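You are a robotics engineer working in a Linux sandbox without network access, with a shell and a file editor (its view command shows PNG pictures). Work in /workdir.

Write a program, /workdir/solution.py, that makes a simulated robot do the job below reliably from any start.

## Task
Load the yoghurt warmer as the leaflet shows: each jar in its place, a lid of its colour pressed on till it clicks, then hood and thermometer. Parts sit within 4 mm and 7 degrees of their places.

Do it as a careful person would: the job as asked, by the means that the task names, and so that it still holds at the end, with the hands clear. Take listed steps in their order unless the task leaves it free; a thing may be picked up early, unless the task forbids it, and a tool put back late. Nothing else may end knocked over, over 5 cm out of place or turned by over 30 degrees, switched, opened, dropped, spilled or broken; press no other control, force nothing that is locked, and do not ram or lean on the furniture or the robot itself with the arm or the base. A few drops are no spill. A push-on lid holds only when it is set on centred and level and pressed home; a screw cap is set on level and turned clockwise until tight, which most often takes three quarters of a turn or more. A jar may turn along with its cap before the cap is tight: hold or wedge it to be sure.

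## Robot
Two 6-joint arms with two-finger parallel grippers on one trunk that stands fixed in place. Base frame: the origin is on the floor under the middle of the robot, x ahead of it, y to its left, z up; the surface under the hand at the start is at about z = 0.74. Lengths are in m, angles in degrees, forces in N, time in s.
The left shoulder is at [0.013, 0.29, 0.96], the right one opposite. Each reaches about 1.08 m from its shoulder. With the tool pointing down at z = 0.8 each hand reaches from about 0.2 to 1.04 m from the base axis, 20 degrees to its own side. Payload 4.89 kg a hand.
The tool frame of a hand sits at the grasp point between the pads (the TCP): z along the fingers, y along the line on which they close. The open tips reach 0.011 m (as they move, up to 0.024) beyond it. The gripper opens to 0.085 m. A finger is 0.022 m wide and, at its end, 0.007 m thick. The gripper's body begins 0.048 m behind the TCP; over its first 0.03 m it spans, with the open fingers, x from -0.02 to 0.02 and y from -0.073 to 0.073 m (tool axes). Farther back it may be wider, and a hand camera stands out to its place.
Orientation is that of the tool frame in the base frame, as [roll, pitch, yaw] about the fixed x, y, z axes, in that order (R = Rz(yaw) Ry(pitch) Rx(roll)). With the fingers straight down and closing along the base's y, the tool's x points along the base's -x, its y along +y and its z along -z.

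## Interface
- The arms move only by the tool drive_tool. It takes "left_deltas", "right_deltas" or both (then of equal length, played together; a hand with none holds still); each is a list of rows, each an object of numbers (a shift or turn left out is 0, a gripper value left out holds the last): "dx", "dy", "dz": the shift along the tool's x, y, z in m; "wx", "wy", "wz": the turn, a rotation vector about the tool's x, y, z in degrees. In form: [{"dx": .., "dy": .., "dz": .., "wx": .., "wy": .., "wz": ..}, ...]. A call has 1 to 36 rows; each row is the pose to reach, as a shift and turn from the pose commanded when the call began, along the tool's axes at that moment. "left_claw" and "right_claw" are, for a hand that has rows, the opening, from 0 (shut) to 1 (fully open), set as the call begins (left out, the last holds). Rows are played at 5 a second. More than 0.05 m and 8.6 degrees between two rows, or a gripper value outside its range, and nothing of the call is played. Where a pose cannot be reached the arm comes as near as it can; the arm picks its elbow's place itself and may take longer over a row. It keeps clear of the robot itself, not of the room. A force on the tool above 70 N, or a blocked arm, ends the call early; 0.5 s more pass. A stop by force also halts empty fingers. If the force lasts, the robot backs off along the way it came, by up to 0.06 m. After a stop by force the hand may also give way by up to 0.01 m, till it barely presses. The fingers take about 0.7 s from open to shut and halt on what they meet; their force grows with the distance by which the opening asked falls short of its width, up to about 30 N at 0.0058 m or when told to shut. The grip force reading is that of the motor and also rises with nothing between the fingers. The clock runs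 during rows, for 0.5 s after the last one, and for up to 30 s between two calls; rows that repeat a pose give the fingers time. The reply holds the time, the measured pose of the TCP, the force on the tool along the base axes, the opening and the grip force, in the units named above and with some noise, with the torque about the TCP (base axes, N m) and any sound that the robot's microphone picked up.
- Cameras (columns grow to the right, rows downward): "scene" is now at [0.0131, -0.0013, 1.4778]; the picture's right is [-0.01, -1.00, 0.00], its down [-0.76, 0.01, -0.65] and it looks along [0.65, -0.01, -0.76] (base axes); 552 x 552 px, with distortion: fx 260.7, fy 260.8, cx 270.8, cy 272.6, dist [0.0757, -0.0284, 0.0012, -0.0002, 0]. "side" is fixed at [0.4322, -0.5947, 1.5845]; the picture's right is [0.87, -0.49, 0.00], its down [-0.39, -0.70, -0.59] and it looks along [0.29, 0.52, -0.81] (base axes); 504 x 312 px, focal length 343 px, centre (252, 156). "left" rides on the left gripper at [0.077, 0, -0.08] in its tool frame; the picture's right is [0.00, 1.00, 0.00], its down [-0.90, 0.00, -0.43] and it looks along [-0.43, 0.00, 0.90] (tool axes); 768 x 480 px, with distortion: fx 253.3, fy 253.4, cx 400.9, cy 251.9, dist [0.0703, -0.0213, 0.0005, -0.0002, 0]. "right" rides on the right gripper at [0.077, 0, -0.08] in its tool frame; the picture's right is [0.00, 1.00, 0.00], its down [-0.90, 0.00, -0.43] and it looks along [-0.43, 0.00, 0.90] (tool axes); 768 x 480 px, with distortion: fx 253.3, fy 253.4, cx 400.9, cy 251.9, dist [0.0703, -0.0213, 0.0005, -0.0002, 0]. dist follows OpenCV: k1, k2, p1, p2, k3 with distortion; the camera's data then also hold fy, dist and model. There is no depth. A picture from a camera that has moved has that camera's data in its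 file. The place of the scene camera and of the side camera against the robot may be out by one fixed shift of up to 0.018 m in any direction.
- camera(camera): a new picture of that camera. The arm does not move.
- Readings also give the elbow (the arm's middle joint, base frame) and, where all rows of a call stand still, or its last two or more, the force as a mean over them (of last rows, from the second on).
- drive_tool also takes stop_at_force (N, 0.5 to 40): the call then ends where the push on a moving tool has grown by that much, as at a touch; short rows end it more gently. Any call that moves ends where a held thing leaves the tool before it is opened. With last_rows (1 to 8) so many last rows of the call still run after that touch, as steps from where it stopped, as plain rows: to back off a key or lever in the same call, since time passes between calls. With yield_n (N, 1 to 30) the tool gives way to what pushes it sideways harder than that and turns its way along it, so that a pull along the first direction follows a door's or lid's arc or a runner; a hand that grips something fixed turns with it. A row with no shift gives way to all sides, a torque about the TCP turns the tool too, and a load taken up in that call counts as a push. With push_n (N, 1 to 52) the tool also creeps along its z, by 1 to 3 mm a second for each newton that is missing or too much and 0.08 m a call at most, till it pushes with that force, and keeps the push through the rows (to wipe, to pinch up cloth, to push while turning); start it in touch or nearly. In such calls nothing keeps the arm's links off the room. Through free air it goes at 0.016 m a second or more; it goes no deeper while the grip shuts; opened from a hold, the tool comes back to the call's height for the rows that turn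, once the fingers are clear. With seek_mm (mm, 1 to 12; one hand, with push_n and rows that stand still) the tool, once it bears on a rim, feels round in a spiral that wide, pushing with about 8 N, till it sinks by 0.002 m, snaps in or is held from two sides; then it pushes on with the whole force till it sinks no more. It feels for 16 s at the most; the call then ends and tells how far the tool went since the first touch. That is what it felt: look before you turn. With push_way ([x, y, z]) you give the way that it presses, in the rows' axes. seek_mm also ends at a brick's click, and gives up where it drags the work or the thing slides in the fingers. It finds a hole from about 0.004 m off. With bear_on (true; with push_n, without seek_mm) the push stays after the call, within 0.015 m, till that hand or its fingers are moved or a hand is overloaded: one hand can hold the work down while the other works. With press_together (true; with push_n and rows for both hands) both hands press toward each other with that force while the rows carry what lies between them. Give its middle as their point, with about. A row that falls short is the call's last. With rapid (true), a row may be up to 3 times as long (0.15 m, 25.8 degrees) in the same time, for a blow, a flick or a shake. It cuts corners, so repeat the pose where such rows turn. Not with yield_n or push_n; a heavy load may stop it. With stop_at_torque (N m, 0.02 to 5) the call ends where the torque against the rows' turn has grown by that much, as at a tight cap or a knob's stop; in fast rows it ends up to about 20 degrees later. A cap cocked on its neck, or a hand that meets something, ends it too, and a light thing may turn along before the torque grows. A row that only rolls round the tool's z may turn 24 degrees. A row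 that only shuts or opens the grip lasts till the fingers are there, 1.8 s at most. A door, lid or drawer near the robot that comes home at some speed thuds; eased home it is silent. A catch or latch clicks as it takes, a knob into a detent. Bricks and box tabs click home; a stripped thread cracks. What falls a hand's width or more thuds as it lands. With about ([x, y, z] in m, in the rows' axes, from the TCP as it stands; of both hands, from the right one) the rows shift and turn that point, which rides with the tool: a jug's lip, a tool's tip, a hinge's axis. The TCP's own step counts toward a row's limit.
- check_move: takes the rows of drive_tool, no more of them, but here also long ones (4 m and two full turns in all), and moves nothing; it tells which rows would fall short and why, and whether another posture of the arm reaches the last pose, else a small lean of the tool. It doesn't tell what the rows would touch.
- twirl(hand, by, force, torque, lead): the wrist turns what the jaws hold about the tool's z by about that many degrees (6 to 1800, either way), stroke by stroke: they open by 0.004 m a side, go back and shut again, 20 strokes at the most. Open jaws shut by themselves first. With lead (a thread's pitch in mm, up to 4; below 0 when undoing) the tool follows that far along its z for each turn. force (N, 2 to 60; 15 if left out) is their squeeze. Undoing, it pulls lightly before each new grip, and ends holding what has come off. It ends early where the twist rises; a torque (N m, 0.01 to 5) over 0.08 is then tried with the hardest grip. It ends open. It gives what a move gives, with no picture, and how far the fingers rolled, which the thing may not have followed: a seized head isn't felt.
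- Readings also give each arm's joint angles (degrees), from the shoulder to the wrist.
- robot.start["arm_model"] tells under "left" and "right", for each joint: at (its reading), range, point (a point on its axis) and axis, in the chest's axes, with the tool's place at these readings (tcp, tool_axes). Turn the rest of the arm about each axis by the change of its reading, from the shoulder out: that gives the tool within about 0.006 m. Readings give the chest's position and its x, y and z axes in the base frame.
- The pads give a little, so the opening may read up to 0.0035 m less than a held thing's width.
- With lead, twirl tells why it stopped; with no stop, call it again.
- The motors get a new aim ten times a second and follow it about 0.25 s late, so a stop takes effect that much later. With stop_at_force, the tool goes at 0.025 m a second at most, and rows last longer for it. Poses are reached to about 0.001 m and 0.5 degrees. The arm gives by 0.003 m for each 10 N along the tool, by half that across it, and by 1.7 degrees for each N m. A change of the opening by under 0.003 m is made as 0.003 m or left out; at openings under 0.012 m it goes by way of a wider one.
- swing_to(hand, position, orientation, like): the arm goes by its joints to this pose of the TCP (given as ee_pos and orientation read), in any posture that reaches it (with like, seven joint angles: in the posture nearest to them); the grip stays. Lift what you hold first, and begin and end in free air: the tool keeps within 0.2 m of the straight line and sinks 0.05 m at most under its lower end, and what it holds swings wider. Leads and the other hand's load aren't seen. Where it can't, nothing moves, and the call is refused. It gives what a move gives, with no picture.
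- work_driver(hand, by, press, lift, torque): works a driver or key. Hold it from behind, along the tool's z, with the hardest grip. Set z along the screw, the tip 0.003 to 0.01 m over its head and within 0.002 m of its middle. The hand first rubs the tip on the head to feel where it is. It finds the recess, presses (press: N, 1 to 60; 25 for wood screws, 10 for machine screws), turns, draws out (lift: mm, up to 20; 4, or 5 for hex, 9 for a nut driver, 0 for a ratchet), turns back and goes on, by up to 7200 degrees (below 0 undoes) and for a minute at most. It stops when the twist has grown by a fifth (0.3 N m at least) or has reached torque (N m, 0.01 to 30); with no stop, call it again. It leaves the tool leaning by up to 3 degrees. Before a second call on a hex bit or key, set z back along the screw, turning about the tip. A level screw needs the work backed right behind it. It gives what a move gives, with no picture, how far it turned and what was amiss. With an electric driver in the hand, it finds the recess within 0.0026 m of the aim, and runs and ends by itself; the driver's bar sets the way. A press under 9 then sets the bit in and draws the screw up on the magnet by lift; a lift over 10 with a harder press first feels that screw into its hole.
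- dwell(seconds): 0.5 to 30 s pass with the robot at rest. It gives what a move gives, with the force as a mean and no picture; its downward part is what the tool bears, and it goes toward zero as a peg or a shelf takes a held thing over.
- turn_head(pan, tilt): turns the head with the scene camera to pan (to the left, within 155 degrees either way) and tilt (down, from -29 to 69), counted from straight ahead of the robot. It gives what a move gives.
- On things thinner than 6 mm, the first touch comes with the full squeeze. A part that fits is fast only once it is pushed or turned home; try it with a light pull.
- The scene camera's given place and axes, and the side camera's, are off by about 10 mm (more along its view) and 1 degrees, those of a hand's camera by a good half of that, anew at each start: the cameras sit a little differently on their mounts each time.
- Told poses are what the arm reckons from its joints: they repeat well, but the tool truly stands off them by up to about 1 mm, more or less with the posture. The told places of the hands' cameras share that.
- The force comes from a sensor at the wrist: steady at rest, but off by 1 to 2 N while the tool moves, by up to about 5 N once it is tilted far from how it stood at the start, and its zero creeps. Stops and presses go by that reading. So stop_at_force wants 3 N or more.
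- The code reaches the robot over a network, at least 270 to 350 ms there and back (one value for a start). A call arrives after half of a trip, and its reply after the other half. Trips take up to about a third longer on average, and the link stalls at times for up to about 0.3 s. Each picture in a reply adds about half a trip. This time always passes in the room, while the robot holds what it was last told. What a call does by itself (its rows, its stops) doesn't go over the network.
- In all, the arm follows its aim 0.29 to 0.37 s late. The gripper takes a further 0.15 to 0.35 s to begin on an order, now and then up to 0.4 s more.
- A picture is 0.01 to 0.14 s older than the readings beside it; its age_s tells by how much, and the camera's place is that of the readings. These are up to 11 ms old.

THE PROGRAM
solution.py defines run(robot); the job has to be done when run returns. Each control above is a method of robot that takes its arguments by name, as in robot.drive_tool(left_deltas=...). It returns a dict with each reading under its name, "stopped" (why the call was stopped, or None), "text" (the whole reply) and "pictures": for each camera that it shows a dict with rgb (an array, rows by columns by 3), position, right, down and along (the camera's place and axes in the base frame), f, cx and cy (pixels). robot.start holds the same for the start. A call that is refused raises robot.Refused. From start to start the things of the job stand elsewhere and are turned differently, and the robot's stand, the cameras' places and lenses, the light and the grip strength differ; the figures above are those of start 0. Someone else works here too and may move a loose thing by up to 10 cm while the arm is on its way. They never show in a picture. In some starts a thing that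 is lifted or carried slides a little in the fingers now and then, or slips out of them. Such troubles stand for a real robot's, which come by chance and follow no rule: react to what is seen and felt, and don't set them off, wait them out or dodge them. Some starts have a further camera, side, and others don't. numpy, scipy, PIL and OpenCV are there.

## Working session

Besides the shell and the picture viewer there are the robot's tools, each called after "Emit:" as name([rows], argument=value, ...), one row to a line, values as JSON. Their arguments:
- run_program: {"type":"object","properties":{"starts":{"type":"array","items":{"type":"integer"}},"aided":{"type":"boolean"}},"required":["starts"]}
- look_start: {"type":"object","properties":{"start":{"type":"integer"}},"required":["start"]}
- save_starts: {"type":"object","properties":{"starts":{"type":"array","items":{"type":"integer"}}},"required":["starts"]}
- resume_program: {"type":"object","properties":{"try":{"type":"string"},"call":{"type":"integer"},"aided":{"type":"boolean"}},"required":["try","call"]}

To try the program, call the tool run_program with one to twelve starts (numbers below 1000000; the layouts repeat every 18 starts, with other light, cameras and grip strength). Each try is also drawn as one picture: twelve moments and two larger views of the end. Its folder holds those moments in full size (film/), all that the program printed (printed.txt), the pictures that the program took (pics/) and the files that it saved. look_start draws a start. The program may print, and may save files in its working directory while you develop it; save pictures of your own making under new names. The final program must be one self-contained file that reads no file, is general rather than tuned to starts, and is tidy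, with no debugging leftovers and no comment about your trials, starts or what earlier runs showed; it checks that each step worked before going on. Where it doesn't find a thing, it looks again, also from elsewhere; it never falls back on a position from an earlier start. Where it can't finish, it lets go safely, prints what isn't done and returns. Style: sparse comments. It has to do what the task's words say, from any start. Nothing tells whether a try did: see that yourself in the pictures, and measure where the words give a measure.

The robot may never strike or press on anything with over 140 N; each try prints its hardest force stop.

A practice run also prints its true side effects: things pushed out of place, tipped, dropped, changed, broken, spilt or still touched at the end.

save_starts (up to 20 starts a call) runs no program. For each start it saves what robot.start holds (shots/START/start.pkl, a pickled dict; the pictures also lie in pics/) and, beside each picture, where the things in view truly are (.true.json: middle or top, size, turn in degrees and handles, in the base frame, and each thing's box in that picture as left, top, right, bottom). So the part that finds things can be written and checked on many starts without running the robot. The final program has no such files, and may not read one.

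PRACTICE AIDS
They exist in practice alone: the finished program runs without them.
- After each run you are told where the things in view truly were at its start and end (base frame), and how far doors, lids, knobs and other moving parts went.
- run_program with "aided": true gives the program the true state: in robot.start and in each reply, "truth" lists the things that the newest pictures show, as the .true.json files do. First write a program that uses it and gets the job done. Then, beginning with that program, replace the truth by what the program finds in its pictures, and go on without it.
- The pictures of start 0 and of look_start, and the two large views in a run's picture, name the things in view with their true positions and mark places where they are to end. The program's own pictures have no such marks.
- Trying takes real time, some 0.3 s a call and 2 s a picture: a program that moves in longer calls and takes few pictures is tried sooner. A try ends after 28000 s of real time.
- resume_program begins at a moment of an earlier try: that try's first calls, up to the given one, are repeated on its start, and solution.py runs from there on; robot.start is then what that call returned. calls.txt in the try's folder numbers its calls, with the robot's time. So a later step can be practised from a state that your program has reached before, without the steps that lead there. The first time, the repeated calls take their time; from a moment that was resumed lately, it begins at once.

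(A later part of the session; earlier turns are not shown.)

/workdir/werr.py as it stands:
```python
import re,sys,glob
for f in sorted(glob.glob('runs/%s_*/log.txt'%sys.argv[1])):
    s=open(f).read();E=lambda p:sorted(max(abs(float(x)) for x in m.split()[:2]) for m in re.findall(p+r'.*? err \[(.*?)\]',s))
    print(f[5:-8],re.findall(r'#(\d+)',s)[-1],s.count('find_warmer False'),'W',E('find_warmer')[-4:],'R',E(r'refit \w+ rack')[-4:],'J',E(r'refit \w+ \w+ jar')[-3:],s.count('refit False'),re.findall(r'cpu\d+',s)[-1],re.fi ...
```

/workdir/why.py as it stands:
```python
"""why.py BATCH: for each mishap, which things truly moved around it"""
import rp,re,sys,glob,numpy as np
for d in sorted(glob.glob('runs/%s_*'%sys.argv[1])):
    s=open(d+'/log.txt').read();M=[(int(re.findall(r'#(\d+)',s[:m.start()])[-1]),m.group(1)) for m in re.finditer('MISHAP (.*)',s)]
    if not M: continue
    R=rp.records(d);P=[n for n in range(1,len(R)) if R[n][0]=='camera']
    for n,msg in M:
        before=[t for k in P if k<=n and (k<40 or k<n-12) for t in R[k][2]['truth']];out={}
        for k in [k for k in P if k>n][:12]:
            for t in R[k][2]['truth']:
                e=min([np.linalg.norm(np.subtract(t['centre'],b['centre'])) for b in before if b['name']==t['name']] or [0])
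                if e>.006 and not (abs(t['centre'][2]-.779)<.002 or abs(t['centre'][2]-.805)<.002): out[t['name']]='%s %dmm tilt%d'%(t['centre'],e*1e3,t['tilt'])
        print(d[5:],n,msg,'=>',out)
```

Emit:
run_program(starts=[60,61,62,63,64,65], aided=true)

```text
start 60: the program ran to its end; ended at 1239 s after 511 calls; force stops 0; side effects: none; picture: runs/042_start60/film.png
truly, at the start (base frame, m): yoghurt warmer middle [0.838, 0.126, 0.765], turned -4.0 degrees; jar rack middle [1.04, 0.402, 0.769], turned -4.0 degrees; plain yoghurt jar middle [1.079, -0.259, 0.769], turned 166.0 degrees; plain yoghurt jar middle [0.774, -0.03, 0.769], turned -108.0 degrees; pandan yoghurt jar middle [0.674, -0.293, 0.769], turned 71.0 degrees; pandan yoghurt jar middle [0.915, -0.147, 0.769], turned -64.0 degrees; taro yoghurt jar middle [0.982, -0.307, 0.769], turned -146.0 degrees; taro yoghurt jar middle [0.795, -0.157, 0.769], turned -111.0 degrees; warmer hood middle [0.722, 0.345, 0.771], turned -90.0 degrees; dial thermometer middle [0.896, -0.028, 0.758], turned -126.0 degrees; jar lid middle [0.692, -0.206, 0.746], turned 23.0 degrees; jar lid middle [0.833, -0.25, 0.746], turned -99.0 degrees; jar lid middle [0.693, -0.403, 0.746], turned 142.0 degrees; jar lid middle [0.835, -0.42, 0.746], turned 44.0 degrees; jar lid middle [0.674, -0.112, 0.746], turned -171.0 degrees; jar lid middle [0.682, -0.028, 0.746], turned -150.0 degrees
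truly, at the end (base frame, m): yoghurt warmer middle [0.839, 0.127, 0.765], turned -4.0 degrees; jar rack middle [0.839, 0.127, 0.779], turned -5.0 degrees; plain yoghurt jar middle [0.765, 0.096, 0.779], turned 172.0 degrees; plain yoghurt jar middle [0.772, 0.169, 0.779], turned -128.0 degrees; pandan yoghurt jar middle [0.843, 0.163, 0.779], turned 36.0 degrees; pandan yoghurt jar middle [0.837, 0.091, 0.779], turned -24.0 degrees; taro yoghurt jar middle [0.908, 0.084, 0.779], turned -140.0 degrees; taro yoghurt jar middle [0.915, 0.158, 0.779], turned -116.0 degrees; warmer hood middle [0.838, 0.128, 0.815], turned 176.0 degrees; dial thermometer middle [0.837, 0.128, 0.824], turned 117.0 degrees; jar lid middle [0.772, 0.169, 0.805], turned 34.0 degrees; jar lid middle [0.765, 0.096, 0.805], turned -89.0 degrees; jar lid middle [0.843, 0.163, 0.805], turned 168.0 degrees; jar lid middle [0.837, 0.091, 0.805], turned 69.0 degrees; jar lid middle [0.915, 0.158, 0.805], turned -145.0 degrees; jar lid middle [0.908, 0.084, 0.805], turned -125.0 degrees
Setback: the thermometer slipped out of the fingers.
The warmer is loaded.

start 61: the program ran to its end; ended at 1075 s after 462 calls; force stops 0; side effects: none; picture: runs/042_start61/film.png
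truly, at the start (base frame, m): yoghurt warmer middle [0.68, 0.092, 0.765], turned -82.0 degrees; jar rack middle [0.696, 0.352, 0.769], turned -90.0 degrees; plain yoghurt jar middle [0.732, -0.323, 0.769], turned 61.0 degrees; plain yoghurt jar middle [0.734, -0.209, 0.769], turned -78.0 degrees; pandan yoghurt jar middle [0.645, -0.378, 0.769], turned -66.0 degrees; pandan yoghurt jar middle [0.718, -0.089, 0.769], turned 178.0 degrees; taro yoghurt jar middle [0.6, -0.102, 0.769], turned 175.0 degrees; taro yoghurt jar middle [0.631, -0.173, 0.769], turned 96.0 degrees; warmer hood middle [0.506, 0.391, 0.771], turned -93.0 degrees; dial thermometer middle [0.499, 0.227, 0.758], turned 70.0 degrees; jar lid middle [0.507, 0.019, 0.746], turned 19.0 degrees; jar lid middle [0.575, -0.251, 0.746], turned -89.0 degrees; jar lid middle [0.504, -0.356, 0.746], turned 168.0 degrees; jar lid middle [0.47, -0.267, 0.746], turned -106.0 degrees; jar lid middle [0.52, -0.091, 0.746], turned -87.0 degrees; jar lid middle [0.504, -0.173, 0.746], turned 164.0 degrees
truly, at the end (base frame, m): yoghurt warmer middle [0.681, 0.093, 0.765], turned -82.0 degrees; jar rack middle [0.68, 0.093, 0.779], turned -81.0 degrees; plain yoghurt jar middle [0.705, 0.17, 0.779], turned 101.0 degrees; plain yoghurt jar middle [0.633, 0.16, 0.779], turned -54.0 degrees; pandan yoghurt jar middle [0.716, 0.099, 0.779], turned -42.0 degrees; pandan yoghurt jar middle [0.644, 0.088, 0.779], turned -132.0 degrees; taro yoghurt jar middle [0.654, 0.016, 0.779], turned -162.0 degrees; taro yoghurt jar middle [0.728, 0.028, 0.779], turned 89.0 degrees; warmer hood middle [0.68, 0.092, 0.815], turned -82.0 degrees; dial thermometer middle [0.681, 0.093, 0.824], turned 73.0 degrees; jar lid middle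 [0.633, 0.16, 0.805], turned -2.0 degrees; jar lid middle [0.705, 0.17, 0.805], turned -80.0 degrees; jar lid middle [0.644, 0.088, 0.805], turned -169.0 degrees; jar lid middle [0.716, 0.099, 0.805], turned -97.0 degrees; jar lid middle [0.728, 0.028, 0.805], turned -93.0 degrees; jar lid middle [0.654, 0.016, 0.805], turned 173.0 degrees
Setback: the green jar is not where it was.
The warmer is loaded.

start 62: the program ran to its end; ended at 756 s after 322 calls; force stops 0; side effects: none; picture: runs/042_start62/film.png
truly, at the start (base frame, m): yoghurt warmer middle [0.639, 0.158, 0.765], turned -95.0 degrees; jar rack middle [0.771, 0.457, 0.769], turned -15.0 degrees; plain yoghurt jar middle [0.764, -0.049, 0.769], turned 76.0 degrees; plain yoghurt jar middle [0.451, -0.226, 0.769], turned 178.0 degrees; pandan yoghurt jar middle [0.781, -0.242, 0.769], turned 85.0 degrees; pandan yoghurt jar middle [0.494, 0.037, 0.769], turned -60.0 degrees; taro yoghurt jar middle [0.756, -0.158, 0.769], turned -24.0 degrees; taro yoghurt jar middle [0.662, -0.06, 0.769], turned -78.0 degrees; warmer hood middle [0.491, 0.418, 0.771], turned 88.0 degrees; dial thermometer middle [0.622, -0.175, 0.758], turned 79.0 degrees; jar lid middle [0.451, -0.114, 0.746], turned -16.0 degrees; jar lid middle [0.531, -0.183, 0.746], turned -174.0 degrees; jar lid middle [0.542, -0.077, 0.746], turned -54.0 degrees; jar lid middle [0.693, -0.31, 0.746], turned 17.0 degrees; jar lid middle [0.461, -0.32, 0.746], turned -105.0 degrees; jar lid middle [0.584, -0.299, 0.746], turned -146.0 degrees
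truly, at the end (base frame, m): yoghurt warmer middle [0.639, 0.158, 0.765], turned -95.0 degrees; jar rack middle [0.639, 0.157, 0.779], turned -95.0 degrees; plain yoghurt jar middle [0.609, 0.232, 0.779], turned 56.0 degrees; plain yoghurt jar middle [0.683, 0.225, 0.779], turned 173.0 degrees; pandan yoghurt jar middle [0.604, 0.161, 0.779], turned 110.0 degrees; pandan yoghurt jar middle [0.677, 0.154, 0.779], turned -35.0 degrees; taro yoghurt jar middle [0.597, 0.089, 0.779], turned 2.0 degrees; taro yoghurt jar middle [0.67, 0.081, 0.779], turned -98.0 degrees; warmer hood middle [0.64, 0.157, 0.815], turned 85.0 degrees; dial thermometer middle [0.639, 0.157, 0.824], turned 115.0 degrees; jar lid middle [0.609, 0.232, 0.805], turned -6.0 degrees; jar lid middle [0.683, 0.225, 0.805], turned -149.0 degrees; jar lid middle [0.677, 0.154, 0.805], turned -59.0 degrees; jar lid middle [0.604, 0.161, 0.805], turned 24.0 degrees; jar lid middle [0.597, 0.089, 0.805], turned -94.0 degrees; jar lid middle [0.67, 0.081, 0.805], turned -136.0 degrees
The warmer is loaded.

start 63: the program ran to its end; ended at 760 s after 319 calls; force stops 0; side effects: none; picture: runs/042_start63/film.png
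truly, at the start (base frame, m): yoghurt warmer middle [0.67, 0.086, 0.765], turned -98.0 degrees; jar rack middle [0.701, 0.391, 0.769], turned -92.0 degrees; plain yoghurt jar middle [0.784, -0.131, 0.769], turned 87.0 degrees; plain yoghurt jar middle [0.646, -0.283, 0.769], turned 65.0 degrees; pandan yoghurt jar middle [0.494, -0.394, 0.769], turned -179.0 degrees; pandan yoghurt jar middle [0.588, -0.101, 0.769], turned 69.0 degrees; taro yoghurt jar middle [0.832, -0.217, 0.769], turned 9.0 degrees; taro yoghurt jar middle [0.675, -0.175, 0.769], turned -15.0 degrees; warmer hood middle [0.52, 0.363, 0.771], turned -89.0 degrees; dial thermometer middle [0.576, -0.193, 0.758], turned -39.0 degrees; jar lid middle [0.597, -0.414, 0.746], turned 52.0 degrees; jar lid middle [0.552, -0.31, 0.746], turned -84.0 degrees; jar lid middle [0.477, -0.145, 0.746], turned -30.0 degrees; jar lid middle [0.464, -0.255, 0.746], turned -114.0 degrees; jar lid middle [0.472, -0.041, 0.746], turned 136.0 degrees; jar lid middle [0.732, -0.294, 0.746], turned -12.0 degrees
truly, at the end (base frame, m): yoghurt warmer middle [0.67, 0.087, 0.765], turned -98.0 degrees; jar rack middle [0.67, 0.087, 0.779], turned -98.0 degrees; plain yoghurt jar middle [0.645, 0.165, 0.779], turned 94.0 degrees; plain yoghurt jar middle [0.716, 0.154, 0.779], turned 88.0 degrees; pandan yoghurt jar middle [0.635, 0.092, 0.779], turned -172.0 degrees; pandan yoghurt jar middle [0.708, 0.082, 0.779], turned 76.0 degrees; taro yoghurt jar middle [0.625, 0.021, 0.779], turned 31.0 degrees; taro yoghurt jar middle [0.698, 0.011, 0.779], turned -23.0 degrees; warmer hood middle [0.67, 0.087, 0.815], turned -98.0 degrees; dial thermometer middle [0.67, 0.087, 0.824], turned 53.0 degrees; jar lid middle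 [0.645, 0.165, 0.805], turned 74.0 degrees; jar lid middle [0.716, 0.154, 0.805], turned -61.0 degrees; jar lid middle [0.708, 0.082, 0.805], turned -23.0 degrees; jar lid middle [0.635, 0.092, 0.805], turned -107.0 degrees; jar lid middle [0.625, 0.021, 0.805], turned 128.0 degrees; jar lid middle [0.698, 0.011, 0.805], turned -5.0 degrees
The warmer is loaded.

start 64: the program ran to its end; ended at 1096 s after 445 calls; force stops 0; side effects: none; picture: runs/042_start64/film.png
truly, at the start (base frame, m): yoghurt warmer middle [0.835, 0.167, 0.765], turned -89.0 degrees; jar rack middle [0.87, 0.487, 0.769], turned -82.0 degrees; plain yoghurt jar middle [0.99, -0.1, 0.769], turned 172.0 degrees; plain yoghurt jar middle [0.873, -0.03, 0.769], turned -107.0 degrees; pandan yoghurt jar middle [0.706, -0.266, 0.769], turned -164.0 degrees; pandan yoghurt jar middle [0.826, -0.279, 0.769], turned 155.0 degrees; taro yoghurt jar middle [0.904, -0.117, 0.769], turned 65.0 degrees; taro yoghurt jar middle [0.817, -0.182, 0.769], turned 168.0 degrees; warmer hood middle [0.663, 0.442, 0.771], turned -90.0 degrees; dial thermometer middle [0.646, 0.264, 0.758], turned -79.0 degrees; jar lid middle [0.631, -0.113, 0.746], turned -91.0 degrees; jar lid middle [0.606, -0.189, 0.746], turned -91.0 degrees; jar lid middle [0.75, -0.014, 0.746], turned -3.0 degrees; jar lid middle [0.618, -0.289, 0.746], turned -70.0 degrees; jar lid middle [0.617, 0.069, 0.746], turned 118.0 degrees; jar lid middle [0.706, -0.126, 0.746], turned -91.0 degrees
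truly, at the end (base frame, m): yoghurt warmer middle [0.836, 0.167, 0.765], turned -89.0 degrees; jar rack middle [0.836, 0.167, 0.779], turned -89.0 degrees; plain yoghurt jar middle [0.8, 0.24, 0.779], turned -157.0 degrees; plain yoghurt jar middle [0.873, 0.239, 0.779], turned 149.0 degrees; pandan yoghurt jar middle [0.874, 0.168, 0.779], turned -118.0 degrees; pandan yoghurt jar middle [0.8, 0.167, 0.779], turned 155.0 degrees; taro yoghurt jar middle [0.8, 0.095, 0.779], turned 80.0 degrees; taro yoghurt jar middle [0.874, 0.096, 0.779], turned -146.0 degrees; warmer hood middle [0.835, 0.167, 0.815], turned -89.0 degrees; dial thermometer middle [0.835, 0.167, 0.824], turned 95.0 degrees; jar lid middle [0.8, 0.24, 0.805], turned -75.0 degrees; jar lid middle [0.873, 0.239, 0.805], turned -45.0 degrees; jar lid middle [0.874, 0.168, 0.805], turned 42.0 degrees; jar lid middle [0.8, 0.167, 0.805], turned -52.0 degrees; jar lid middle [0.8, 0.095, 0.805], turned 148.0 degrees; jar lid middle [0.874, 0.096, 0.805], turned -76.0 degrees
Setback: the rack slipped out of the fingers.
Setback: the fingers missed the green lid.
The warmer is loaded.

start 65: the program ran to its end; ended at 893 s after 366 calls; force stops 0; side effects: none; picture: runs/042_start65/film.png
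truly, at the start (base frame, m): yoghurt warmer middle [0.807, 0.121, 0.765], turned -91.0 degrees; jar rack middle [0.85, 0.387, 0.769], turned -93.0 degrees; plain yoghurt jar middle [0.715, -0.254, 0.769], turned 18.0 degrees; plain yoghurt jar middle [0.671, 0.004, 0.769], turned 3.0 degrees; pandan yoghurt jar middle [0.906, -0.081, 0.769], turned 93.0 degrees; pandan yoghurt jar middle [0.823, -0.088, 0.769], turned 163.0 degrees; taro yoghurt jar middle [0.963, -0.185, 0.769], turned -111.0 degrees; taro yoghurt jar middle [0.809, -0.168, 0.769], turned -71.0 degrees; warmer hood middle [0.666, 0.386, 0.771], turned -84.0 degrees; dial thermometer middle [0.596, 0.068, 0.758], turned -65.0 degrees; jar lid middle [0.684, -0.169, 0.746], turned 139.0 degrees; jar lid middle [0.867, -0.273, 0.746], turned 26.0 degrees; jar lid middle [0.593, -0.164, 0.746], turned 68.0 degrees; jar lid middle [0.625, -0.25, 0.746], turned -90.0 degrees; jar lid middle [0.689, -0.073, 0.746], turned -163.0 degrees; jar lid middle [0.68, -0.405, 0.746], turned -124.0 degrees
truly, at the end (base frame, m): yoghurt warmer middle [0.807, 0.121, 0.765], turned -91.0 degrees; jar rack middle [0.807, 0.122, 0.779], turned -91.0 degrees; plain yoghurt jar middle [0.771, 0.196, 0.779], turned 18.0 degrees; plain yoghurt jar middle [0.845, 0.195, 0.779], turned 48.0 degrees; pandan yoghurt jar middle [0.771, 0.123, 0.779], turned 77.0 degrees; pandan yoghurt jar middle [0.845, 0.122, 0.779], turned -151.0 degrees; taro yoghurt jar middle [0.844, 0.051, 0.779], turned -127.0 degrees; taro yoghurt jar middle [0.77, 0.051, 0.779], turned -56.0 degrees; warmer hood middle [0.806, 0.122, 0.815], turned -91.0 degrees; dial thermometer middle [0.806, 0.122, 0.824], turned 65.0 degrees; jar lid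 middle [0.845, 0.195, 0.805], turned 153.0 degrees; jar lid middle [0.771, 0.196, 0.805], turned 55.0 degrees; jar lid middle [0.845, 0.122, 0.805], turned 68.0 degrees; jar lid middle [0.771, 0.123, 0.805], turned -75.0 degrees; jar lid middle [0.844, 0.051, 0.805], turned -149.0 degrees; jar lid middle [0.77, 0.051, 0.805], turned -109.0 degrees
Setback: the white jar is not where it was.
The warmer is loaded.
```

```bash
cd /workdir; python werr.py 042; python why.py 042
```

```text
042_start60 511 0 W [1.0, 1.6, 1.7, 1.9] R [1.5, 1.6, 1.9, 2.2] J [1.1, 1.2, 1.4] 10 cpu76 ['the thermometer slipped out of the fingers']
042_start61 462 0 W [0.9, 0.9, 0.9, 1.3] R [0.6, 0.6, 0.7, 1.1] J [1.0, 1.0, 1.0] 5 cpu97 ['the green jar is not where it was']
042_start62 322 0 W [0.9, 1.0, 1.1, 1.3] R [1.0, 1.0, 1.0, 1.2] J [0.7, 0.9, 1.0] 4 cpu63 []
042_start63 319 0 W [0.7, 0.8, 0.8, 0.9] R [0.7, 0.8, 0.8, 0.8] J [0.9, 0.9, 1.0] 4 cpu62 []
042_start64 445 0 W [1.0, 1.1, 1.1, 2.0] R [0.8, 0.8, 0.8, 0.9] J [0.9, 0.9, 0.9] 4 cpu106 ['the rack slipped out of the fingers', 'the fingers missed the green lid']
042_start65 366 0 W [1.6, 1.8, 2.1, 2.1] R [2.3, 2.5, 2.5, 3.0] J [1.7, 1.7, 1.9] 4 cpu77 ['the white jar is not where it was']
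042_start60 410 the thermometer slipped out of the fingers => {'warmer hood': '[0.838, 0.128, 0.815] 120mm tilt0', 'dial thermometer': '[0.898, -0.032, 0.751] 8mm tilt75'}
042_start61 67 the green jar is not where it was => {'pandan yoghurt jar': '[0.72, -0.147, 0.769] 58mm tilt0'}
042_start64 54 the rack slipped out of the fingers => {'jar rack': '[0.864, 0.225, 0.802] 264mm tilt0'}
042_start64 314 the fingers missed the green lid => {'jar lid': '[0.621, -0.362, 0.746] 73mm tilt0'}
042_start65 144 the white jar is not where it was => {}
```

```bash
cd /workdir && cat build.sh && ./build.sh final && wc -l solution.py && awk 'length>100' solution.py | wc -l && python -m pyflakes solution.py 2>&1 | head; diff old/v37/solution.py solution.py | head -300; ls
```

```text
#!/bin/bash
cd /workdir; cat s1_vision.py s2_arm.py s3_job.py > core.py
if [ "$1" = final ]; then cp core.py solution.py; else (cat core.py; sed "s/MAXMISHAPS/${1:-3}/" dev.py) > solution.py; cp solution.py devsol.py; fi
OMP_NUM_THREADS=1 python -c "import solution"
1633 solution.py
0
python3.13: No module named pyflakes
238a239,242
> def darker(inner, middle, outer):
>     return brighter(outer, middle, inner)
> 
> 
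286c290,291
< WARMER = [rectangle(116.8 * MM, 81.8 * MM, WARMER_TOP, bright_streak, 2.2 * MM, 40)]
---
> WARMER = [rectangle(116.6 * MM, 81.6 * MM, WARMER_TOP, bright_streak, 2.2 * MM, 40),
>           rectangle(109.6 * MM, 74.6 * MM, WARMER_LEDGE, darker, 1.5 * MM, 40)]
395,396c400
< SLIDE, LEVEL = (20, 20, 0, 0, 0, 0), (20, 20, 0, 0, 0, 10)
< FREE, TIGHT = (4, 4, 4, 3, 3, 2), (0.3, 0.3, 0, 0, 0, 0.3)
---
> SLIDE, LEVEL, FREE = (20, 20, 0, 0, 0, 0), (20, 20, 0, 0, 0, 10), (4, 4, 4, 3, 3, 2)
400c404
< def fit(views, shape, pose, freedom=LEVEL, reaches=(4, 2.5, 1.6), pivot=None):
---
> def fit(views, shape, pose, freedom, reaches=(4, 2.5, 1.6), pivot=None):
685c689
<     in_hand: list = None
---
>     silhouette: list = None
720c724
<     c + " lid", LID[c], [Solid(LID_RADIUS, 0, LID_TOP)], 0.5, in_hand=LID_SIDE[c], hue=c,
---
>     c + " lid", LID[c], [Solid(LID_RADIUS, 0, LID_TOP)], 0.5, silhouette=LID_SIDE[c], hue=c,
728c732
<     on_side=on_side(JAR_RADIUS, JAR_TOP), in_hand=RIM[c] + YOGHURT[c],
---
>     on_side=on_side(JAR_RADIUS, JAR_TOP), silhouette=RIM[c] + YOGHURT[c],
1063c1067
<         found = fit(views, kind.shape, pose, reaches=(3, 2, 1.6))
---
>         found = fit(views, kind.shape, pose, LEVEL, (3, 2, 1.6))
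1196a1201,1207
>     def fittings(self, host):
>         """The outlines of all that is fitted on a thing, in its frame."""
>         return [edge._replace(points=part.local(edge.points),
>                               normals=edge.normals @ part.local.axes.T)
>                 for part in self.standing() if part.host is host
>                 for edge in (part.kind.silhouette or part.kind.shape) + self.fittings(part)]
> 
1198c1209,1210
<         found = fit(views, thing.kind.shape, thing.pose, (2, 2, 0, 0, 0, 1), (3, 2, 1.6))
---
>         shape = thing.kind.shape + self.fittings(thing)
>         found = fit(views, shape, thing.pose, (2, 2, 0, 0, 0, 1), (3, 2, 1.6))
1208,1216c1220,1223
<         contents = [thing for thing in self.standing() if thing.host and not closed]
<         bare = [view.without(t for t in contents if t is not self.rack) for view in views]
<         old = mark.pose
< 
<         def merit(guess):
<             score, pose = guess
<             return score + sum(fit(views, t.kind.shape, pose @ old.inverse() @ t.pose,
<                                    TIGHT, (2,)).support ** 2 for t in contents)
< 
---
>         whole = shape if closed else shape + self.fittings(mark)
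>         inside = [t for t in self.jars + self.lids if t.host in self.things and not closed]
>         bare = [view.without(inside) for view in views]
>         old, freedom = mark.pose, (2, 2, 0, 0, 0, swing / 30)
1220,1223c1227,1231
<         unmoved = length(places - old.origin) < 0.005
<         scores[unmoved] *= 1.15
<         guesses = peaks((scores, places, yaws), 6, 3 * MM) + [(scores[unmoved].max(), old)]
<         found = fit(bare, shape, max(guesses, key=merit)[1], (2, 2, 0, 0, 0, swing / 30))
---
>         unmoved = scores[length(places - old.origin) < 4 * MM].max() + 0.05, old
>         guesses = [(score, fit(views, whole, pose, freedom, (4, 2.5)))
>                    for score, pose in [unmoved, *peaks((scores, places, yaws), 8, 5 * MM)]]
>         _, best = max(guesses, key=lambda guess: guess[0] + guess[1].support)
>         found = fit(bare, shape, best.pose, freedom, (2.5, 1.6))
1229c1237
<             self.refit(bare, self.rack)
---
>             self.refit(views, self.rack)
1382c1390
<             fits.append(fit([view], kind.in_hand or kind.shape, guess, freedom, pivot=pivot))
---
>             fits.append(fit([view], kind.silhouette or kind.shape, guess, freedom, pivot=pivot))
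ba.py
base.py
build.sh
cal1.npy
cams.py
core.py
dev.py
devsol.py
ds.py
dump.py
dump.txt
e1.py
e2.py
e3.py
e4.py
e5.py
ed.py
ev.sh
fv.py
inj.sh
inject.py
lay.py
lg.sh
m2.py
m3.py
margins.py
mc.py
meas.py
mont.py
off.py
old
pics
pv.py
reach.py
resume.py
rp.py
runs
s1_vision.py
s2_arm.py
s3_job.py
seg.sh
shots
slips.py
sn1.py
sn2.py
sn3.py
sn4.py
sn4a.py
sn5.py
sn6.py
sn7.py
sn7a.py
sn8.py
sn9.py
solution.py
st.py
start0
state.py
t1.py
t10.py
t11.py
t12.py
t13.py
t14.py
t15.py
t16.py
t17.py
t18.py
t19.py
t2.py
t20.py
t21.py
t22.py
t23.py
t24.py
t25.py
t26.py
t27.py
t28.py
t29.py
t3.py
t30.py
t31.py
t32.py
t33.py
t34.py
t35.py
t36.py
t37.py
t38.py
t39.py
t4.py
t40.py
t41.py
t42.py
t43.py
t44.py
t45.py
t46.py
t47.py
t48.py
t49.py
t5.py
t50.py
t51.py
t6.py
t7.py
t8.py
t9.py
trk.py
tum.py
v
wb
wb.py
wbx.py
werr.py
why.py
```

```bash
cd /workdir; cat trk.py; cat why.py; cat ev.sh
```

```text
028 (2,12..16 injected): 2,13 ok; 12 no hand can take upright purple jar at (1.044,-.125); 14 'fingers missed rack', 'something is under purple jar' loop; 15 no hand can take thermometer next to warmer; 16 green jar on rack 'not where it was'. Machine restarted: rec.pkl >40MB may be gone
029_start36, 030_start37: lying-jar datasets (ds.cases); added stem grips, lathe(); mc.py STAGE N GAP = plan Monte Carlo
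added taper model, more ALL_ROUND eyes, self.blocked
031: clean build unaided 42-47
031: 6/6 ok. setbacks: 42 'left arm has no clear way', 43 lid slip, 46 'purple jar does not go in', 47 two jar slips
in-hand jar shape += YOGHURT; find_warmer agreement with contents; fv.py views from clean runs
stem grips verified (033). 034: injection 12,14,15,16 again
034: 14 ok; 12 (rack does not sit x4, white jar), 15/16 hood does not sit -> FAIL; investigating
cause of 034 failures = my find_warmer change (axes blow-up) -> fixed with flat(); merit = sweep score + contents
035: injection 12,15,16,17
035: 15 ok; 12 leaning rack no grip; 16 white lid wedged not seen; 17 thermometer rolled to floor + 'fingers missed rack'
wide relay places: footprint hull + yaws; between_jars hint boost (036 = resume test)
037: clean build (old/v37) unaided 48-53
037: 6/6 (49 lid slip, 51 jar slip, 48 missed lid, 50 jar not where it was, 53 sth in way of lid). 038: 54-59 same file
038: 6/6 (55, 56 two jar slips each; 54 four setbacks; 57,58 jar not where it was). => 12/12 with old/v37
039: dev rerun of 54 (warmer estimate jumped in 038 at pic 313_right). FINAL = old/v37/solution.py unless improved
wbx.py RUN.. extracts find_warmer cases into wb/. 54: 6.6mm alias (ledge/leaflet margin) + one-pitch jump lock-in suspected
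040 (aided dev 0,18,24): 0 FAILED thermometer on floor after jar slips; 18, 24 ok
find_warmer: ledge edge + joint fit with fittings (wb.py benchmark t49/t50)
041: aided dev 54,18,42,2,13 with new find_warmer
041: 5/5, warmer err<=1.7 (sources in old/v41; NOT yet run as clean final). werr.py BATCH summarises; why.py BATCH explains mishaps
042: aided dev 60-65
import rp,sys,numpy as np
R=rp.records(rp.rundir(sys.argv[1]));last=None
for n,r in enumerate(R):
    if n and r[0]=='camera':
        for t in r[2].get('truth',[]):
            if sys.argv[2] in t['name']:
                seen=n
                if last is None or np.abs(np.subtract(t['centre'],last)).max()>.0015: print(n,t['centre'],t['yaw'],t['tilt']);last=t['centre']
print('last seen',seen)
"""why.py BATCH: for each mishap, which things truly moved around it"""
import rp,re,sys,glob,numpy as np
for d in sorted(glob.glob('runs/%s_*'%sys.argv[1])):
    s=open(d+'/log.txt').read();M=[(int(re.findall(r'#(\d+)',s[:m.start()])[-1]),m.group(1)) for m in re.finditer('MISHAP (.*)',s)]
    if not M: continue
    R=rp.records(d);P=[n for n in range(1,len(R)) if R[n][0]=='camera']
    for n,msg in M:
        before=[t for k in P if k<=n and (k<40 or k<n-12) for t in R[k][2]['truth']];out={}
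        for k in [k for k in P if k>n][:12]:
            for t in R[k][2]['truth']:
                e=min([np.linalg.norm(np.subtract(t['centre'],b['centre'])) for b in before if b['name']==t['name']] or [0])
                if e>.006 and not (abs(t['centre'][2]-.779)<.002 or abs(t['centre'][2]-.805)<.002): out[t['name']]='%s %dmm tilt%d'%(t['centre'],e*1e3,t['tilt'])
        print(d[5:],n,msg,'=>',out)
#!/bin/bash
d=$(ls -d /workdir/runs/*_start$1 | tail -1); echo "== $d"
awk '{ if (match($0,/#[0-9]+/)) n=substr($0,RSTART+1,RLENGTH-1)+0; print n, $0 }' $d/log.txt | sed -n "/${2:-MISHAP}/,\$p" | grep -E "INJECT|MISHAP|examine |PICK|SET_DOWN" | sed 's/  */ /g; s/ cpu.*//; s/ [a-z ]* at \[.*//; s/ out of the fingers//' | cut -c1-150 | head -${3:-60}
```

```bash
cd /workdir && mkdir -p old/v43 && cp solution.py s1_vision.py s2_arm.py s3_job.py old/v43/; md5sum solution.py; df -h . | tail -1; free -m | head -2
```

```text
6e596727ac693156749fc928238c241b  solution.py
/dev/vda        252G  6.8G   75G   9% /
               total        used        free      shared  buff/cache   available
Mem:            3987         379        3312          13         534        3607
```

Emit:
run_program(starts=[66,67,68,69,70,71])

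```text
start 66: the program ran to its end; ended at 905 s after 367 calls; force stops 0; side effects: none; picture: runs/043_start66/film.png
truly, at the start (base frame, m): yoghurt warmer middle [0.831, 0.217, 0.765], turned -82.0 degrees; jar rack middle [0.863, 0.506, 0.769], turned -86.0 degrees; plain yoghurt jar middle [0.928, -0.096, 0.769], turned 43.0 degrees; plain yoghurt jar middle [0.612, -0.011, 0.769], turned -39.0 degrees; pandan yoghurt jar middle [0.62, 0.094, 0.769], turned -94.0 degrees; pandan yoghurt jar middle [0.813, 0.022, 0.769], turned -139.0 degrees; taro yoghurt jar middle [1.064, -0.173, 0.769], turned 166.0 degrees; taro yoghurt jar middle [0.81, -0.06, 0.769], turned -77.0 degrees; warmer hood middle [0.677, 0.534, 0.771], turned 89.0 degrees; dial thermometer middle [0.651, 0.171, 0.758], turned 89.0 degrees; jar lid middle [0.682, -0.131, 0.746], turned 145.0 degrees; jar lid middle [0.713, -0.041, 0.746], turned 178.0 degrees; jar lid middle [0.828, -0.154, 0.746], turned -176.0 degrees; jar lid middle [0.69, -0.229, 0.746], turned -58.0 degrees; jar lid middle [0.642, 0.366, 0.746], turned 104.0 degrees; jar lid middle [0.871, -0.244, 0.746], turned -175.0 degrees
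truly, at the end (base frame, m): yoghurt warmer middle [0.831, 0.217, 0.765], turned -82.0 degrees; jar rack middle [0.831, 0.218, 0.779], turned -82.0 degrees; plain yoghurt jar middle [0.786, 0.285, 0.779], turned 51.0 degrees; plain yoghurt jar middle [0.859, 0.294, 0.779], turned -47.0 degrees; pandan yoghurt jar middle [0.869, 0.223, 0.779], turned -86.0 degrees; pandan yoghurt jar middle [0.796, 0.214, 0.779], turned -132.0 degrees; taro yoghurt jar middle [0.805, 0.142, 0.779], turned 158.0 degrees; taro yoghurt jar middle [0.879, 0.151, 0.779], turned -54.0 degrees; warmer hood middle [0.831, 0.218, 0.815], turned 98.0 degrees; dial thermometer middle [0.831, 0.218, 0.824], turned 109.0 degrees; jar lid middle [0.786, 0.285, 0.805], turned 168.0 degrees; jar lid middle [0.859, 0.294, 0.805], turned -174.0 degrees; jar lid middle [0.796, 0.214, 0.805], turned -153.0 degrees; jar lid middle [0.869, 0.223, 0.805], turned -35.0 degrees; jar lid middle [0.879, 0.151, 0.805], turned 52.0 degrees; jar lid middle [0.805, 0.142, 0.805], turned -153.0 degrees
The warmer is loaded.

start 67: the program ran to its end; ended at 849 s after 340 calls; force stops 0; side effects: none; picture: runs/043_start67/film.png
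truly, at the start (base frame, m): yoghurt warmer middle [0.679, 0.192, 0.765], turned -94.0 degrees; jar rack middle [0.771, 0.482, 0.769], turned -81.0 degrees; plain yoghurt jar middle [0.734, -0.057, 0.769], turned 28.0 degrees; plain yoghurt jar middle [0.83, 0.131, 0.769], turned -160.0 degrees; pandan yoghurt jar middle [0.649, -0.355, 0.769], turned 97.0 degrees; pandan yoghurt jar middle [1.003, -0.166, 0.769], turned 46.0 degrees; taro yoghurt jar middle [0.745, -0.166, 0.769], turned 104.0 degrees; taro yoghurt jar middle [0.638, -0.109, 0.769], turned 115.0 degrees; warmer hood middle [0.568, 0.522, 0.771], turned 93.0 degrees; dial thermometer middle [0.487, 0.217, 0.758], turned 21.0 degrees; jar lid middle [0.746, -0.28, 0.746], turned 62.0 degrees; jar lid middle [0.541, -0.155, 0.746], turned -81.0 degrees; jar lid middle [0.609, 0.021, 0.746], turned -4.0 degrees; jar lid middle [0.518, -0.027, 0.746], turned 33.0 degrees; jar lid middle [0.515, 0.097, 0.746], turned -151.0 degrees; jar lid middle [0.582, -0.243, 0.746], turned -15.0 degrees
truly, at the end (base frame, m): yoghurt warmer middle [0.679, 0.192, 0.765], turned -94.0 degrees; jar rack middle [0.679, 0.192, 0.779], turned -94.0 degrees; plain yoghurt jar middle [0.647, 0.267, 0.779], turned 8.0 degrees; plain yoghurt jar middle [0.721, 0.261, 0.779], turned -134.0 degrees; pandan yoghurt jar middle [0.716, 0.189, 0.779], turned 93.0 degrees; pandan yoghurt jar middle [0.641, 0.195, 0.779], turned 27.0 degrees; taro yoghurt jar middle [0.637, 0.123, 0.779], turned 130.0 degrees; taro yoghurt jar middle [0.71, 0.117, 0.779], turned 111.0 degrees; warmer hood middle [0.679, 0.192, 0.815], turned 86.0 degrees; dial thermometer middle [0.679, 0.191, 0.824], turned 82.0 degrees; jar lid middle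 [0.647, 0.267, 0.805], turned 87.0 degrees; jar lid middle [0.721, 0.261, 0.805], turned -67.0 degrees; jar lid middle [0.641, 0.195, 0.805], turned 37.0 degrees; jar lid middle [0.716, 0.189, 0.805], turned 43.0 degrees; jar lid middle [0.71, 0.117, 0.805], turned -163.0 degrees; jar lid middle [0.637, 0.123, 0.805], turned -4.0 degrees
The warmer is loaded.

start 68: the program ran to its end; ended at 1048 s after 444 calls; force stops 0; side effects: none; picture: runs/043_start68/film.png
truly, at the start (base frame, m): yoghurt warmer middle [0.74, 0.12, 0.765], turned -90.0 degrees; jar rack middle [0.812, 0.478, 0.769], turned -101.0 degrees; plain yoghurt jar middle [0.955, -0.336, 0.769], turned 134.0 degrees; plain yoghurt jar middle [0.773, -0.31, 0.769], turned 85.0 degrees; pandan yoghurt jar middle [0.769, -0.062, 0.769], turned 53.0 degrees; pandan yoghurt jar middle [0.906, -0.144, 0.769], turned -131.0 degrees; taro yoghurt jar middle [0.658, -0.117, 0.769], turned -1.0 degrees; taro yoghurt jar middle [0.87, 0.011, 0.769], turned -175.0 degrees; warmer hood middle [0.607, 0.431, 0.771], turned -94.0 degrees; dial thermometer middle [0.86, 0.302, 0.758], turned 10.0 degrees; jar lid middle [0.571, -0.164, 0.746], turned 79.0 degrees; jar lid middle [0.597, -0.252, 0.746], turned -150.0 degrees; jar lid middle [0.589, 0.249, 0.746], turned 38.0 degrees; jar lid middle [0.603, -0.007, 0.746], turned -82.0 degrees; jar lid middle [0.79, -0.19, 0.746], turned -38.0 degrees; jar lid middle [0.669, -0.35, 0.746], turned -27.0 degrees
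truly, at the end (base frame, m): yoghurt warmer middle [0.74, 0.12, 0.765], turned -90.0 degrees; jar rack middle [0.741, 0.12, 0.779], turned -90.0 degrees; plain yoghurt jar middle [0.78, 0.191, 0.779], turned 170.0 degrees; plain yoghurt jar middle [0.706, 0.191, 0.779], turned 122.0 degrees; pandan yoghurt jar middle [0.779, 0.119, 0.779], turned 83.0 degrees; pandan yoghurt jar middle [0.705, 0.119, 0.779], turned -131.0 degrees; taro yoghurt jar middle [0.778, 0.047, 0.779], turned -17.0 degrees; taro yoghurt jar middle [0.705, 0.048, 0.779], turned -146.0 degrees; warmer hood middle [0.74, 0.12, 0.815], turned -90.0 degrees; dial thermometer middle [0.741, 0.12, 0.824], turned 101.0 degrees; jar lid middle [0.78, 0.191, 0.805], turned 92.0 degrees; jar lid middle [0.706, 0.191, 0.805], turned -136.0 degrees; jar lid middle [0.705, 0.119, 0.805], turned 68.0 degrees; jar lid middle [0.779, 0.119, 0.805], turned -82.0 degrees; jar lid middle [0.778, 0.047, 0.805], turned -38.0 degrees; jar lid middle [0.705, 0.048, 0.805], turned -13.0 degrees
Setback: the white jar slipped out of the fingers.
Setback: the white jar slipped out of the fingers.
The warmer is loaded.

start 69: the program ran to its end; ended at 1043 s after 443 calls; force stops 0; side effects: none; picture: runs/043_start69/film.png
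truly, at the start (base frame, m): yoghurt warmer middle [0.797, 0.12, 0.765], turned -82.0 degrees; jar rack middle [0.908, 0.428, 0.769], turned -152.0 degrees; plain yoghurt jar middle [0.798, -0.331, 0.769], turned -46.0 degrees; plain yoghurt jar middle [0.93, -0.13, 0.769], turned 149.0 degrees; pandan yoghurt jar middle [0.813, -0.214, 0.769], turned 42.0 degrees; pandan yoghurt jar middle [0.954, -0.333, 0.769], turned 50.0 degrees; taro yoghurt jar middle [0.633, -0.178, 0.769], turned -144.0 degrees; taro yoghurt jar middle [0.631, -0.315, 0.769], turned -9.0 degrees; warmer hood middle [0.656, 0.381, 0.771], turned -88.0 degrees; dial thermometer middle [0.63, 0.221, 0.758], turned -104.0 degrees; jar lid middle [0.606, -0.003, 0.746], turned -109.0 degrees; jar lid middle [0.712, -0.364, 0.746], turned 10.0 degrees; jar lid middle [0.702, -0.087, 0.746], turned -90.0 degrees; jar lid middle [0.817, -0.127, 0.746], turned 113.0 degrees; jar lid middle [0.626, -0.086, 0.746], turned -89.0 degrees; jar lid middle [0.72, -0.168, 0.746], turned -125.0 degrees
truly, at the end (base frame, m): yoghurt warmer middle [0.797, 0.12, 0.765], turned -82.0 degrees; jar rack middle [0.798, 0.12, 0.779], turned -82.0 degrees; plain yoghurt jar middle [0.75, 0.187, 0.779], turned 12.0 degrees; plain yoghurt jar middle [0.824, 0.196, 0.779], turned 175.0 degrees; pandan yoghurt jar middle [0.76, 0.116, 0.779], turned 50.0 degrees; pandan yoghurt jar middle [0.834, 0.125, 0.779], turned 58.0 degrees; taro yoghurt jar middle [0.844, 0.053, 0.779], turned -137.0 degrees; taro yoghurt jar middle [0.77, 0.043, 0.779], turned 42.0 degrees; warmer hood middle [0.797, 0.12, 0.815], turned -82.0 degrees; dial thermometer middle [0.797, 0.121, 0.824], turned 143.0 degrees; jar lid middle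 [0.824, 0.196, 0.805], turned -102.0 degrees; jar lid middle [0.75, 0.187, 0.805], turned 35.0 degrees; jar lid middle [0.834, 0.125, 0.805], turned -82.0 degrees; jar lid middle [0.76, 0.116, 0.805], turned 120.0 degrees; jar lid middle [0.844, 0.053, 0.805], turned -81.0 degrees; jar lid middle [0.77, 0.043, 0.805], turned -117.0 degrees
Setback: the purple jar slipped out of the fingers.
Setback: the purple jar slipped out of the fingers.
The warmer is loaded.

start 70: the program ran to its end; ended at 835 s after 352 calls; force stops 0; side effects: none; picture: runs/043_start70/film.png
truly, at the start (base frame, m): yoghurt warmer middle [0.777, 0.182, 0.765], turned 92.0 degrees; jar rack middle [0.925, 0.545, 0.769], turned -17.0 degrees; plain yoghurt jar middle [1.031, -0.13, 0.769], turned 14.0 degrees; plain yoghurt jar middle [0.814, -0.102, 0.769], turned 3.0 degrees; pandan yoghurt jar middle [0.74, -0.209, 0.769], turned -76.0 degrees; pandan yoghurt jar middle [0.887, -0.27, 0.769], turned -84.0 degrees; taro yoghurt jar middle [0.637, -0.183, 0.769], turned -90.0 degrees; taro yoghurt jar middle [0.771, -0.012, 0.769], turned -69.0 degrees; warmer hood middle [0.612, 0.456, 0.771], turned -97.0 degrees; dial thermometer middle [0.595, 0.265, 0.758], turned -64.0 degrees; jar lid middle [0.557, -0.14, 0.746], turned -79.0 degrees; jar lid middle [0.797, -0.332, 0.746], turned -27.0 degrees; jar lid middle [0.869, -0.018, 0.746], turned -14.0 degrees; jar lid middle [0.57, -0.269, 0.746], turned -71.0 degrees; jar lid middle [0.69, -0.048, 0.746], turned 174.0 degrees; jar lid middle [0.581, 0.066, 0.746], turned -27.0 degrees
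truly, at the end (base frame, m): yoghurt warmer middle [0.777, 0.182, 0.765], turned 92.0 degrees; jar rack middle [0.778, 0.181, 0.779], turned -87.0 degrees; plain yoghurt jar middle [0.819, 0.109, 0.779], turned 16.0 degrees; plain yoghurt jar middle [0.744, 0.106, 0.779], turned 21.0 degrees; pandan yoghurt jar middle [0.816, 0.182, 0.779], turned -43.0 degrees; pandan yoghurt jar middle [0.741, 0.179, 0.779], turned -66.0 degrees; taro yoghurt jar middle [0.812, 0.254, 0.779], turned -87.0 degrees; taro yoghurt jar middle [0.739, 0.251, 0.779], turned -81.0 degrees; warmer hood middle [0.777, 0.182, 0.815], turned -88.0 degrees; dial thermometer middle [0.777, 0.181, 0.824], turned 104.0 degrees; jar lid middle [0.819, 0.109, 0.805], turned -61.0 degrees; jar lid middle [0.744, 0.106, 0.805], turned -10.0 degrees; jar lid middle [0.741, 0.179, 0.805], turned -12.0 degrees; jar lid middle [0.816, 0.182, 0.805], turned -53.0 degrees; jar lid middle [0.812, 0.254, 0.805], turned 177.0 degrees; jar lid middle [0.739, 0.251, 0.805], turned 6.0 degrees
The warmer is loaded.

start 71: the program ran to its end; ended at 948 s after 394 calls; force stops 0; side effects: none; picture: runs/043_start71/film.png
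truly, at the start (base frame, m): yoghurt warmer middle [0.821, 0.086, 0.765], turned -90.0 degrees; jar rack middle [0.982, 0.497, 0.769], turned 55.0 degrees; plain yoghurt jar middle [0.922, -0.175, 0.769], turned -11.0 degrees; plain yoghurt jar middle [0.873, -0.087, 0.769], turned 63.0 degrees; pandan yoghurt jar middle [0.839, -0.326, 0.769], turned -89.0 degrees; pandan yoghurt jar middle [0.821, -0.171, 0.769], turned 59.0 degrees; taro yoghurt jar middle [0.757, -0.342, 0.769], turned 147.0 degrees; taro yoghurt jar middle [1.007, -0.334, 0.769], turned -37.0 degrees; warmer hood middle [0.678, 0.392, 0.771], turned -88.0 degrees; dial thermometer middle [0.689, 0.201, 0.758], turned 177.0 degrees; jar lid middle [0.613, -0.235, 0.746], turned -57.0 degrees; jar lid middle [0.719, -0.249, 0.746], turned -96.0 degrees; jar lid middle [0.636, -0.317, 0.746], turned -4.0 degrees; jar lid middle [0.655, 0.033, 0.746], turned 137.0 degrees; jar lid middle [0.596, -0.141, 0.746], turned -37.0 degrees; jar lid middle [0.71, -0.112, 0.746], turned 40.0 degrees
truly, at the end (base frame, m): yoghurt warmer middle [0.821, 0.086, 0.765], turned -90.0 degrees; jar rack middle [0.821, 0.087, 0.779], turned 90.0 degrees; plain yoghurt jar middle [0.785, 0.159, 0.779], turned 24.0 degrees; plain yoghurt jar middle [0.86, 0.158, 0.779], turned 48.0 degrees; pandan yoghurt jar middle [0.859, 0.087, 0.779], turned -89.0 degrees; pandan yoghurt jar middle [0.784, 0.088, 0.779], turned 59.0 degrees; taro yoghurt jar middle [0.784, 0.015, 0.779], turned 176.0 degrees; taro yoghurt jar middle [0.859, 0.015, 0.779], turned -37.0 degrees; warmer hood middle [0.82, 0.085, 0.815], turned -90.0 degrees; dial thermometer middle [0.82, 0.085, 0.824], turned 90.0 degrees; jar lid middle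 [0.86, 0.158, 0.805], turned -42.0 degrees; jar lid middle [0.785, 0.159, 0.805], turned -66.0 degrees; jar lid middle [0.784, 0.088, 0.805], turned 16.0 degrees; jar lid middle [0.859, 0.087, 0.805], turned 137.0 degrees; jar lid middle [0.859, 0.015, 0.805], turned -38.0 degrees; jar lid middle [0.784, 0.015, 0.805], turned 40.0 degrees
Setback: the fingers missed the rack.
The warmer is loaded.
```

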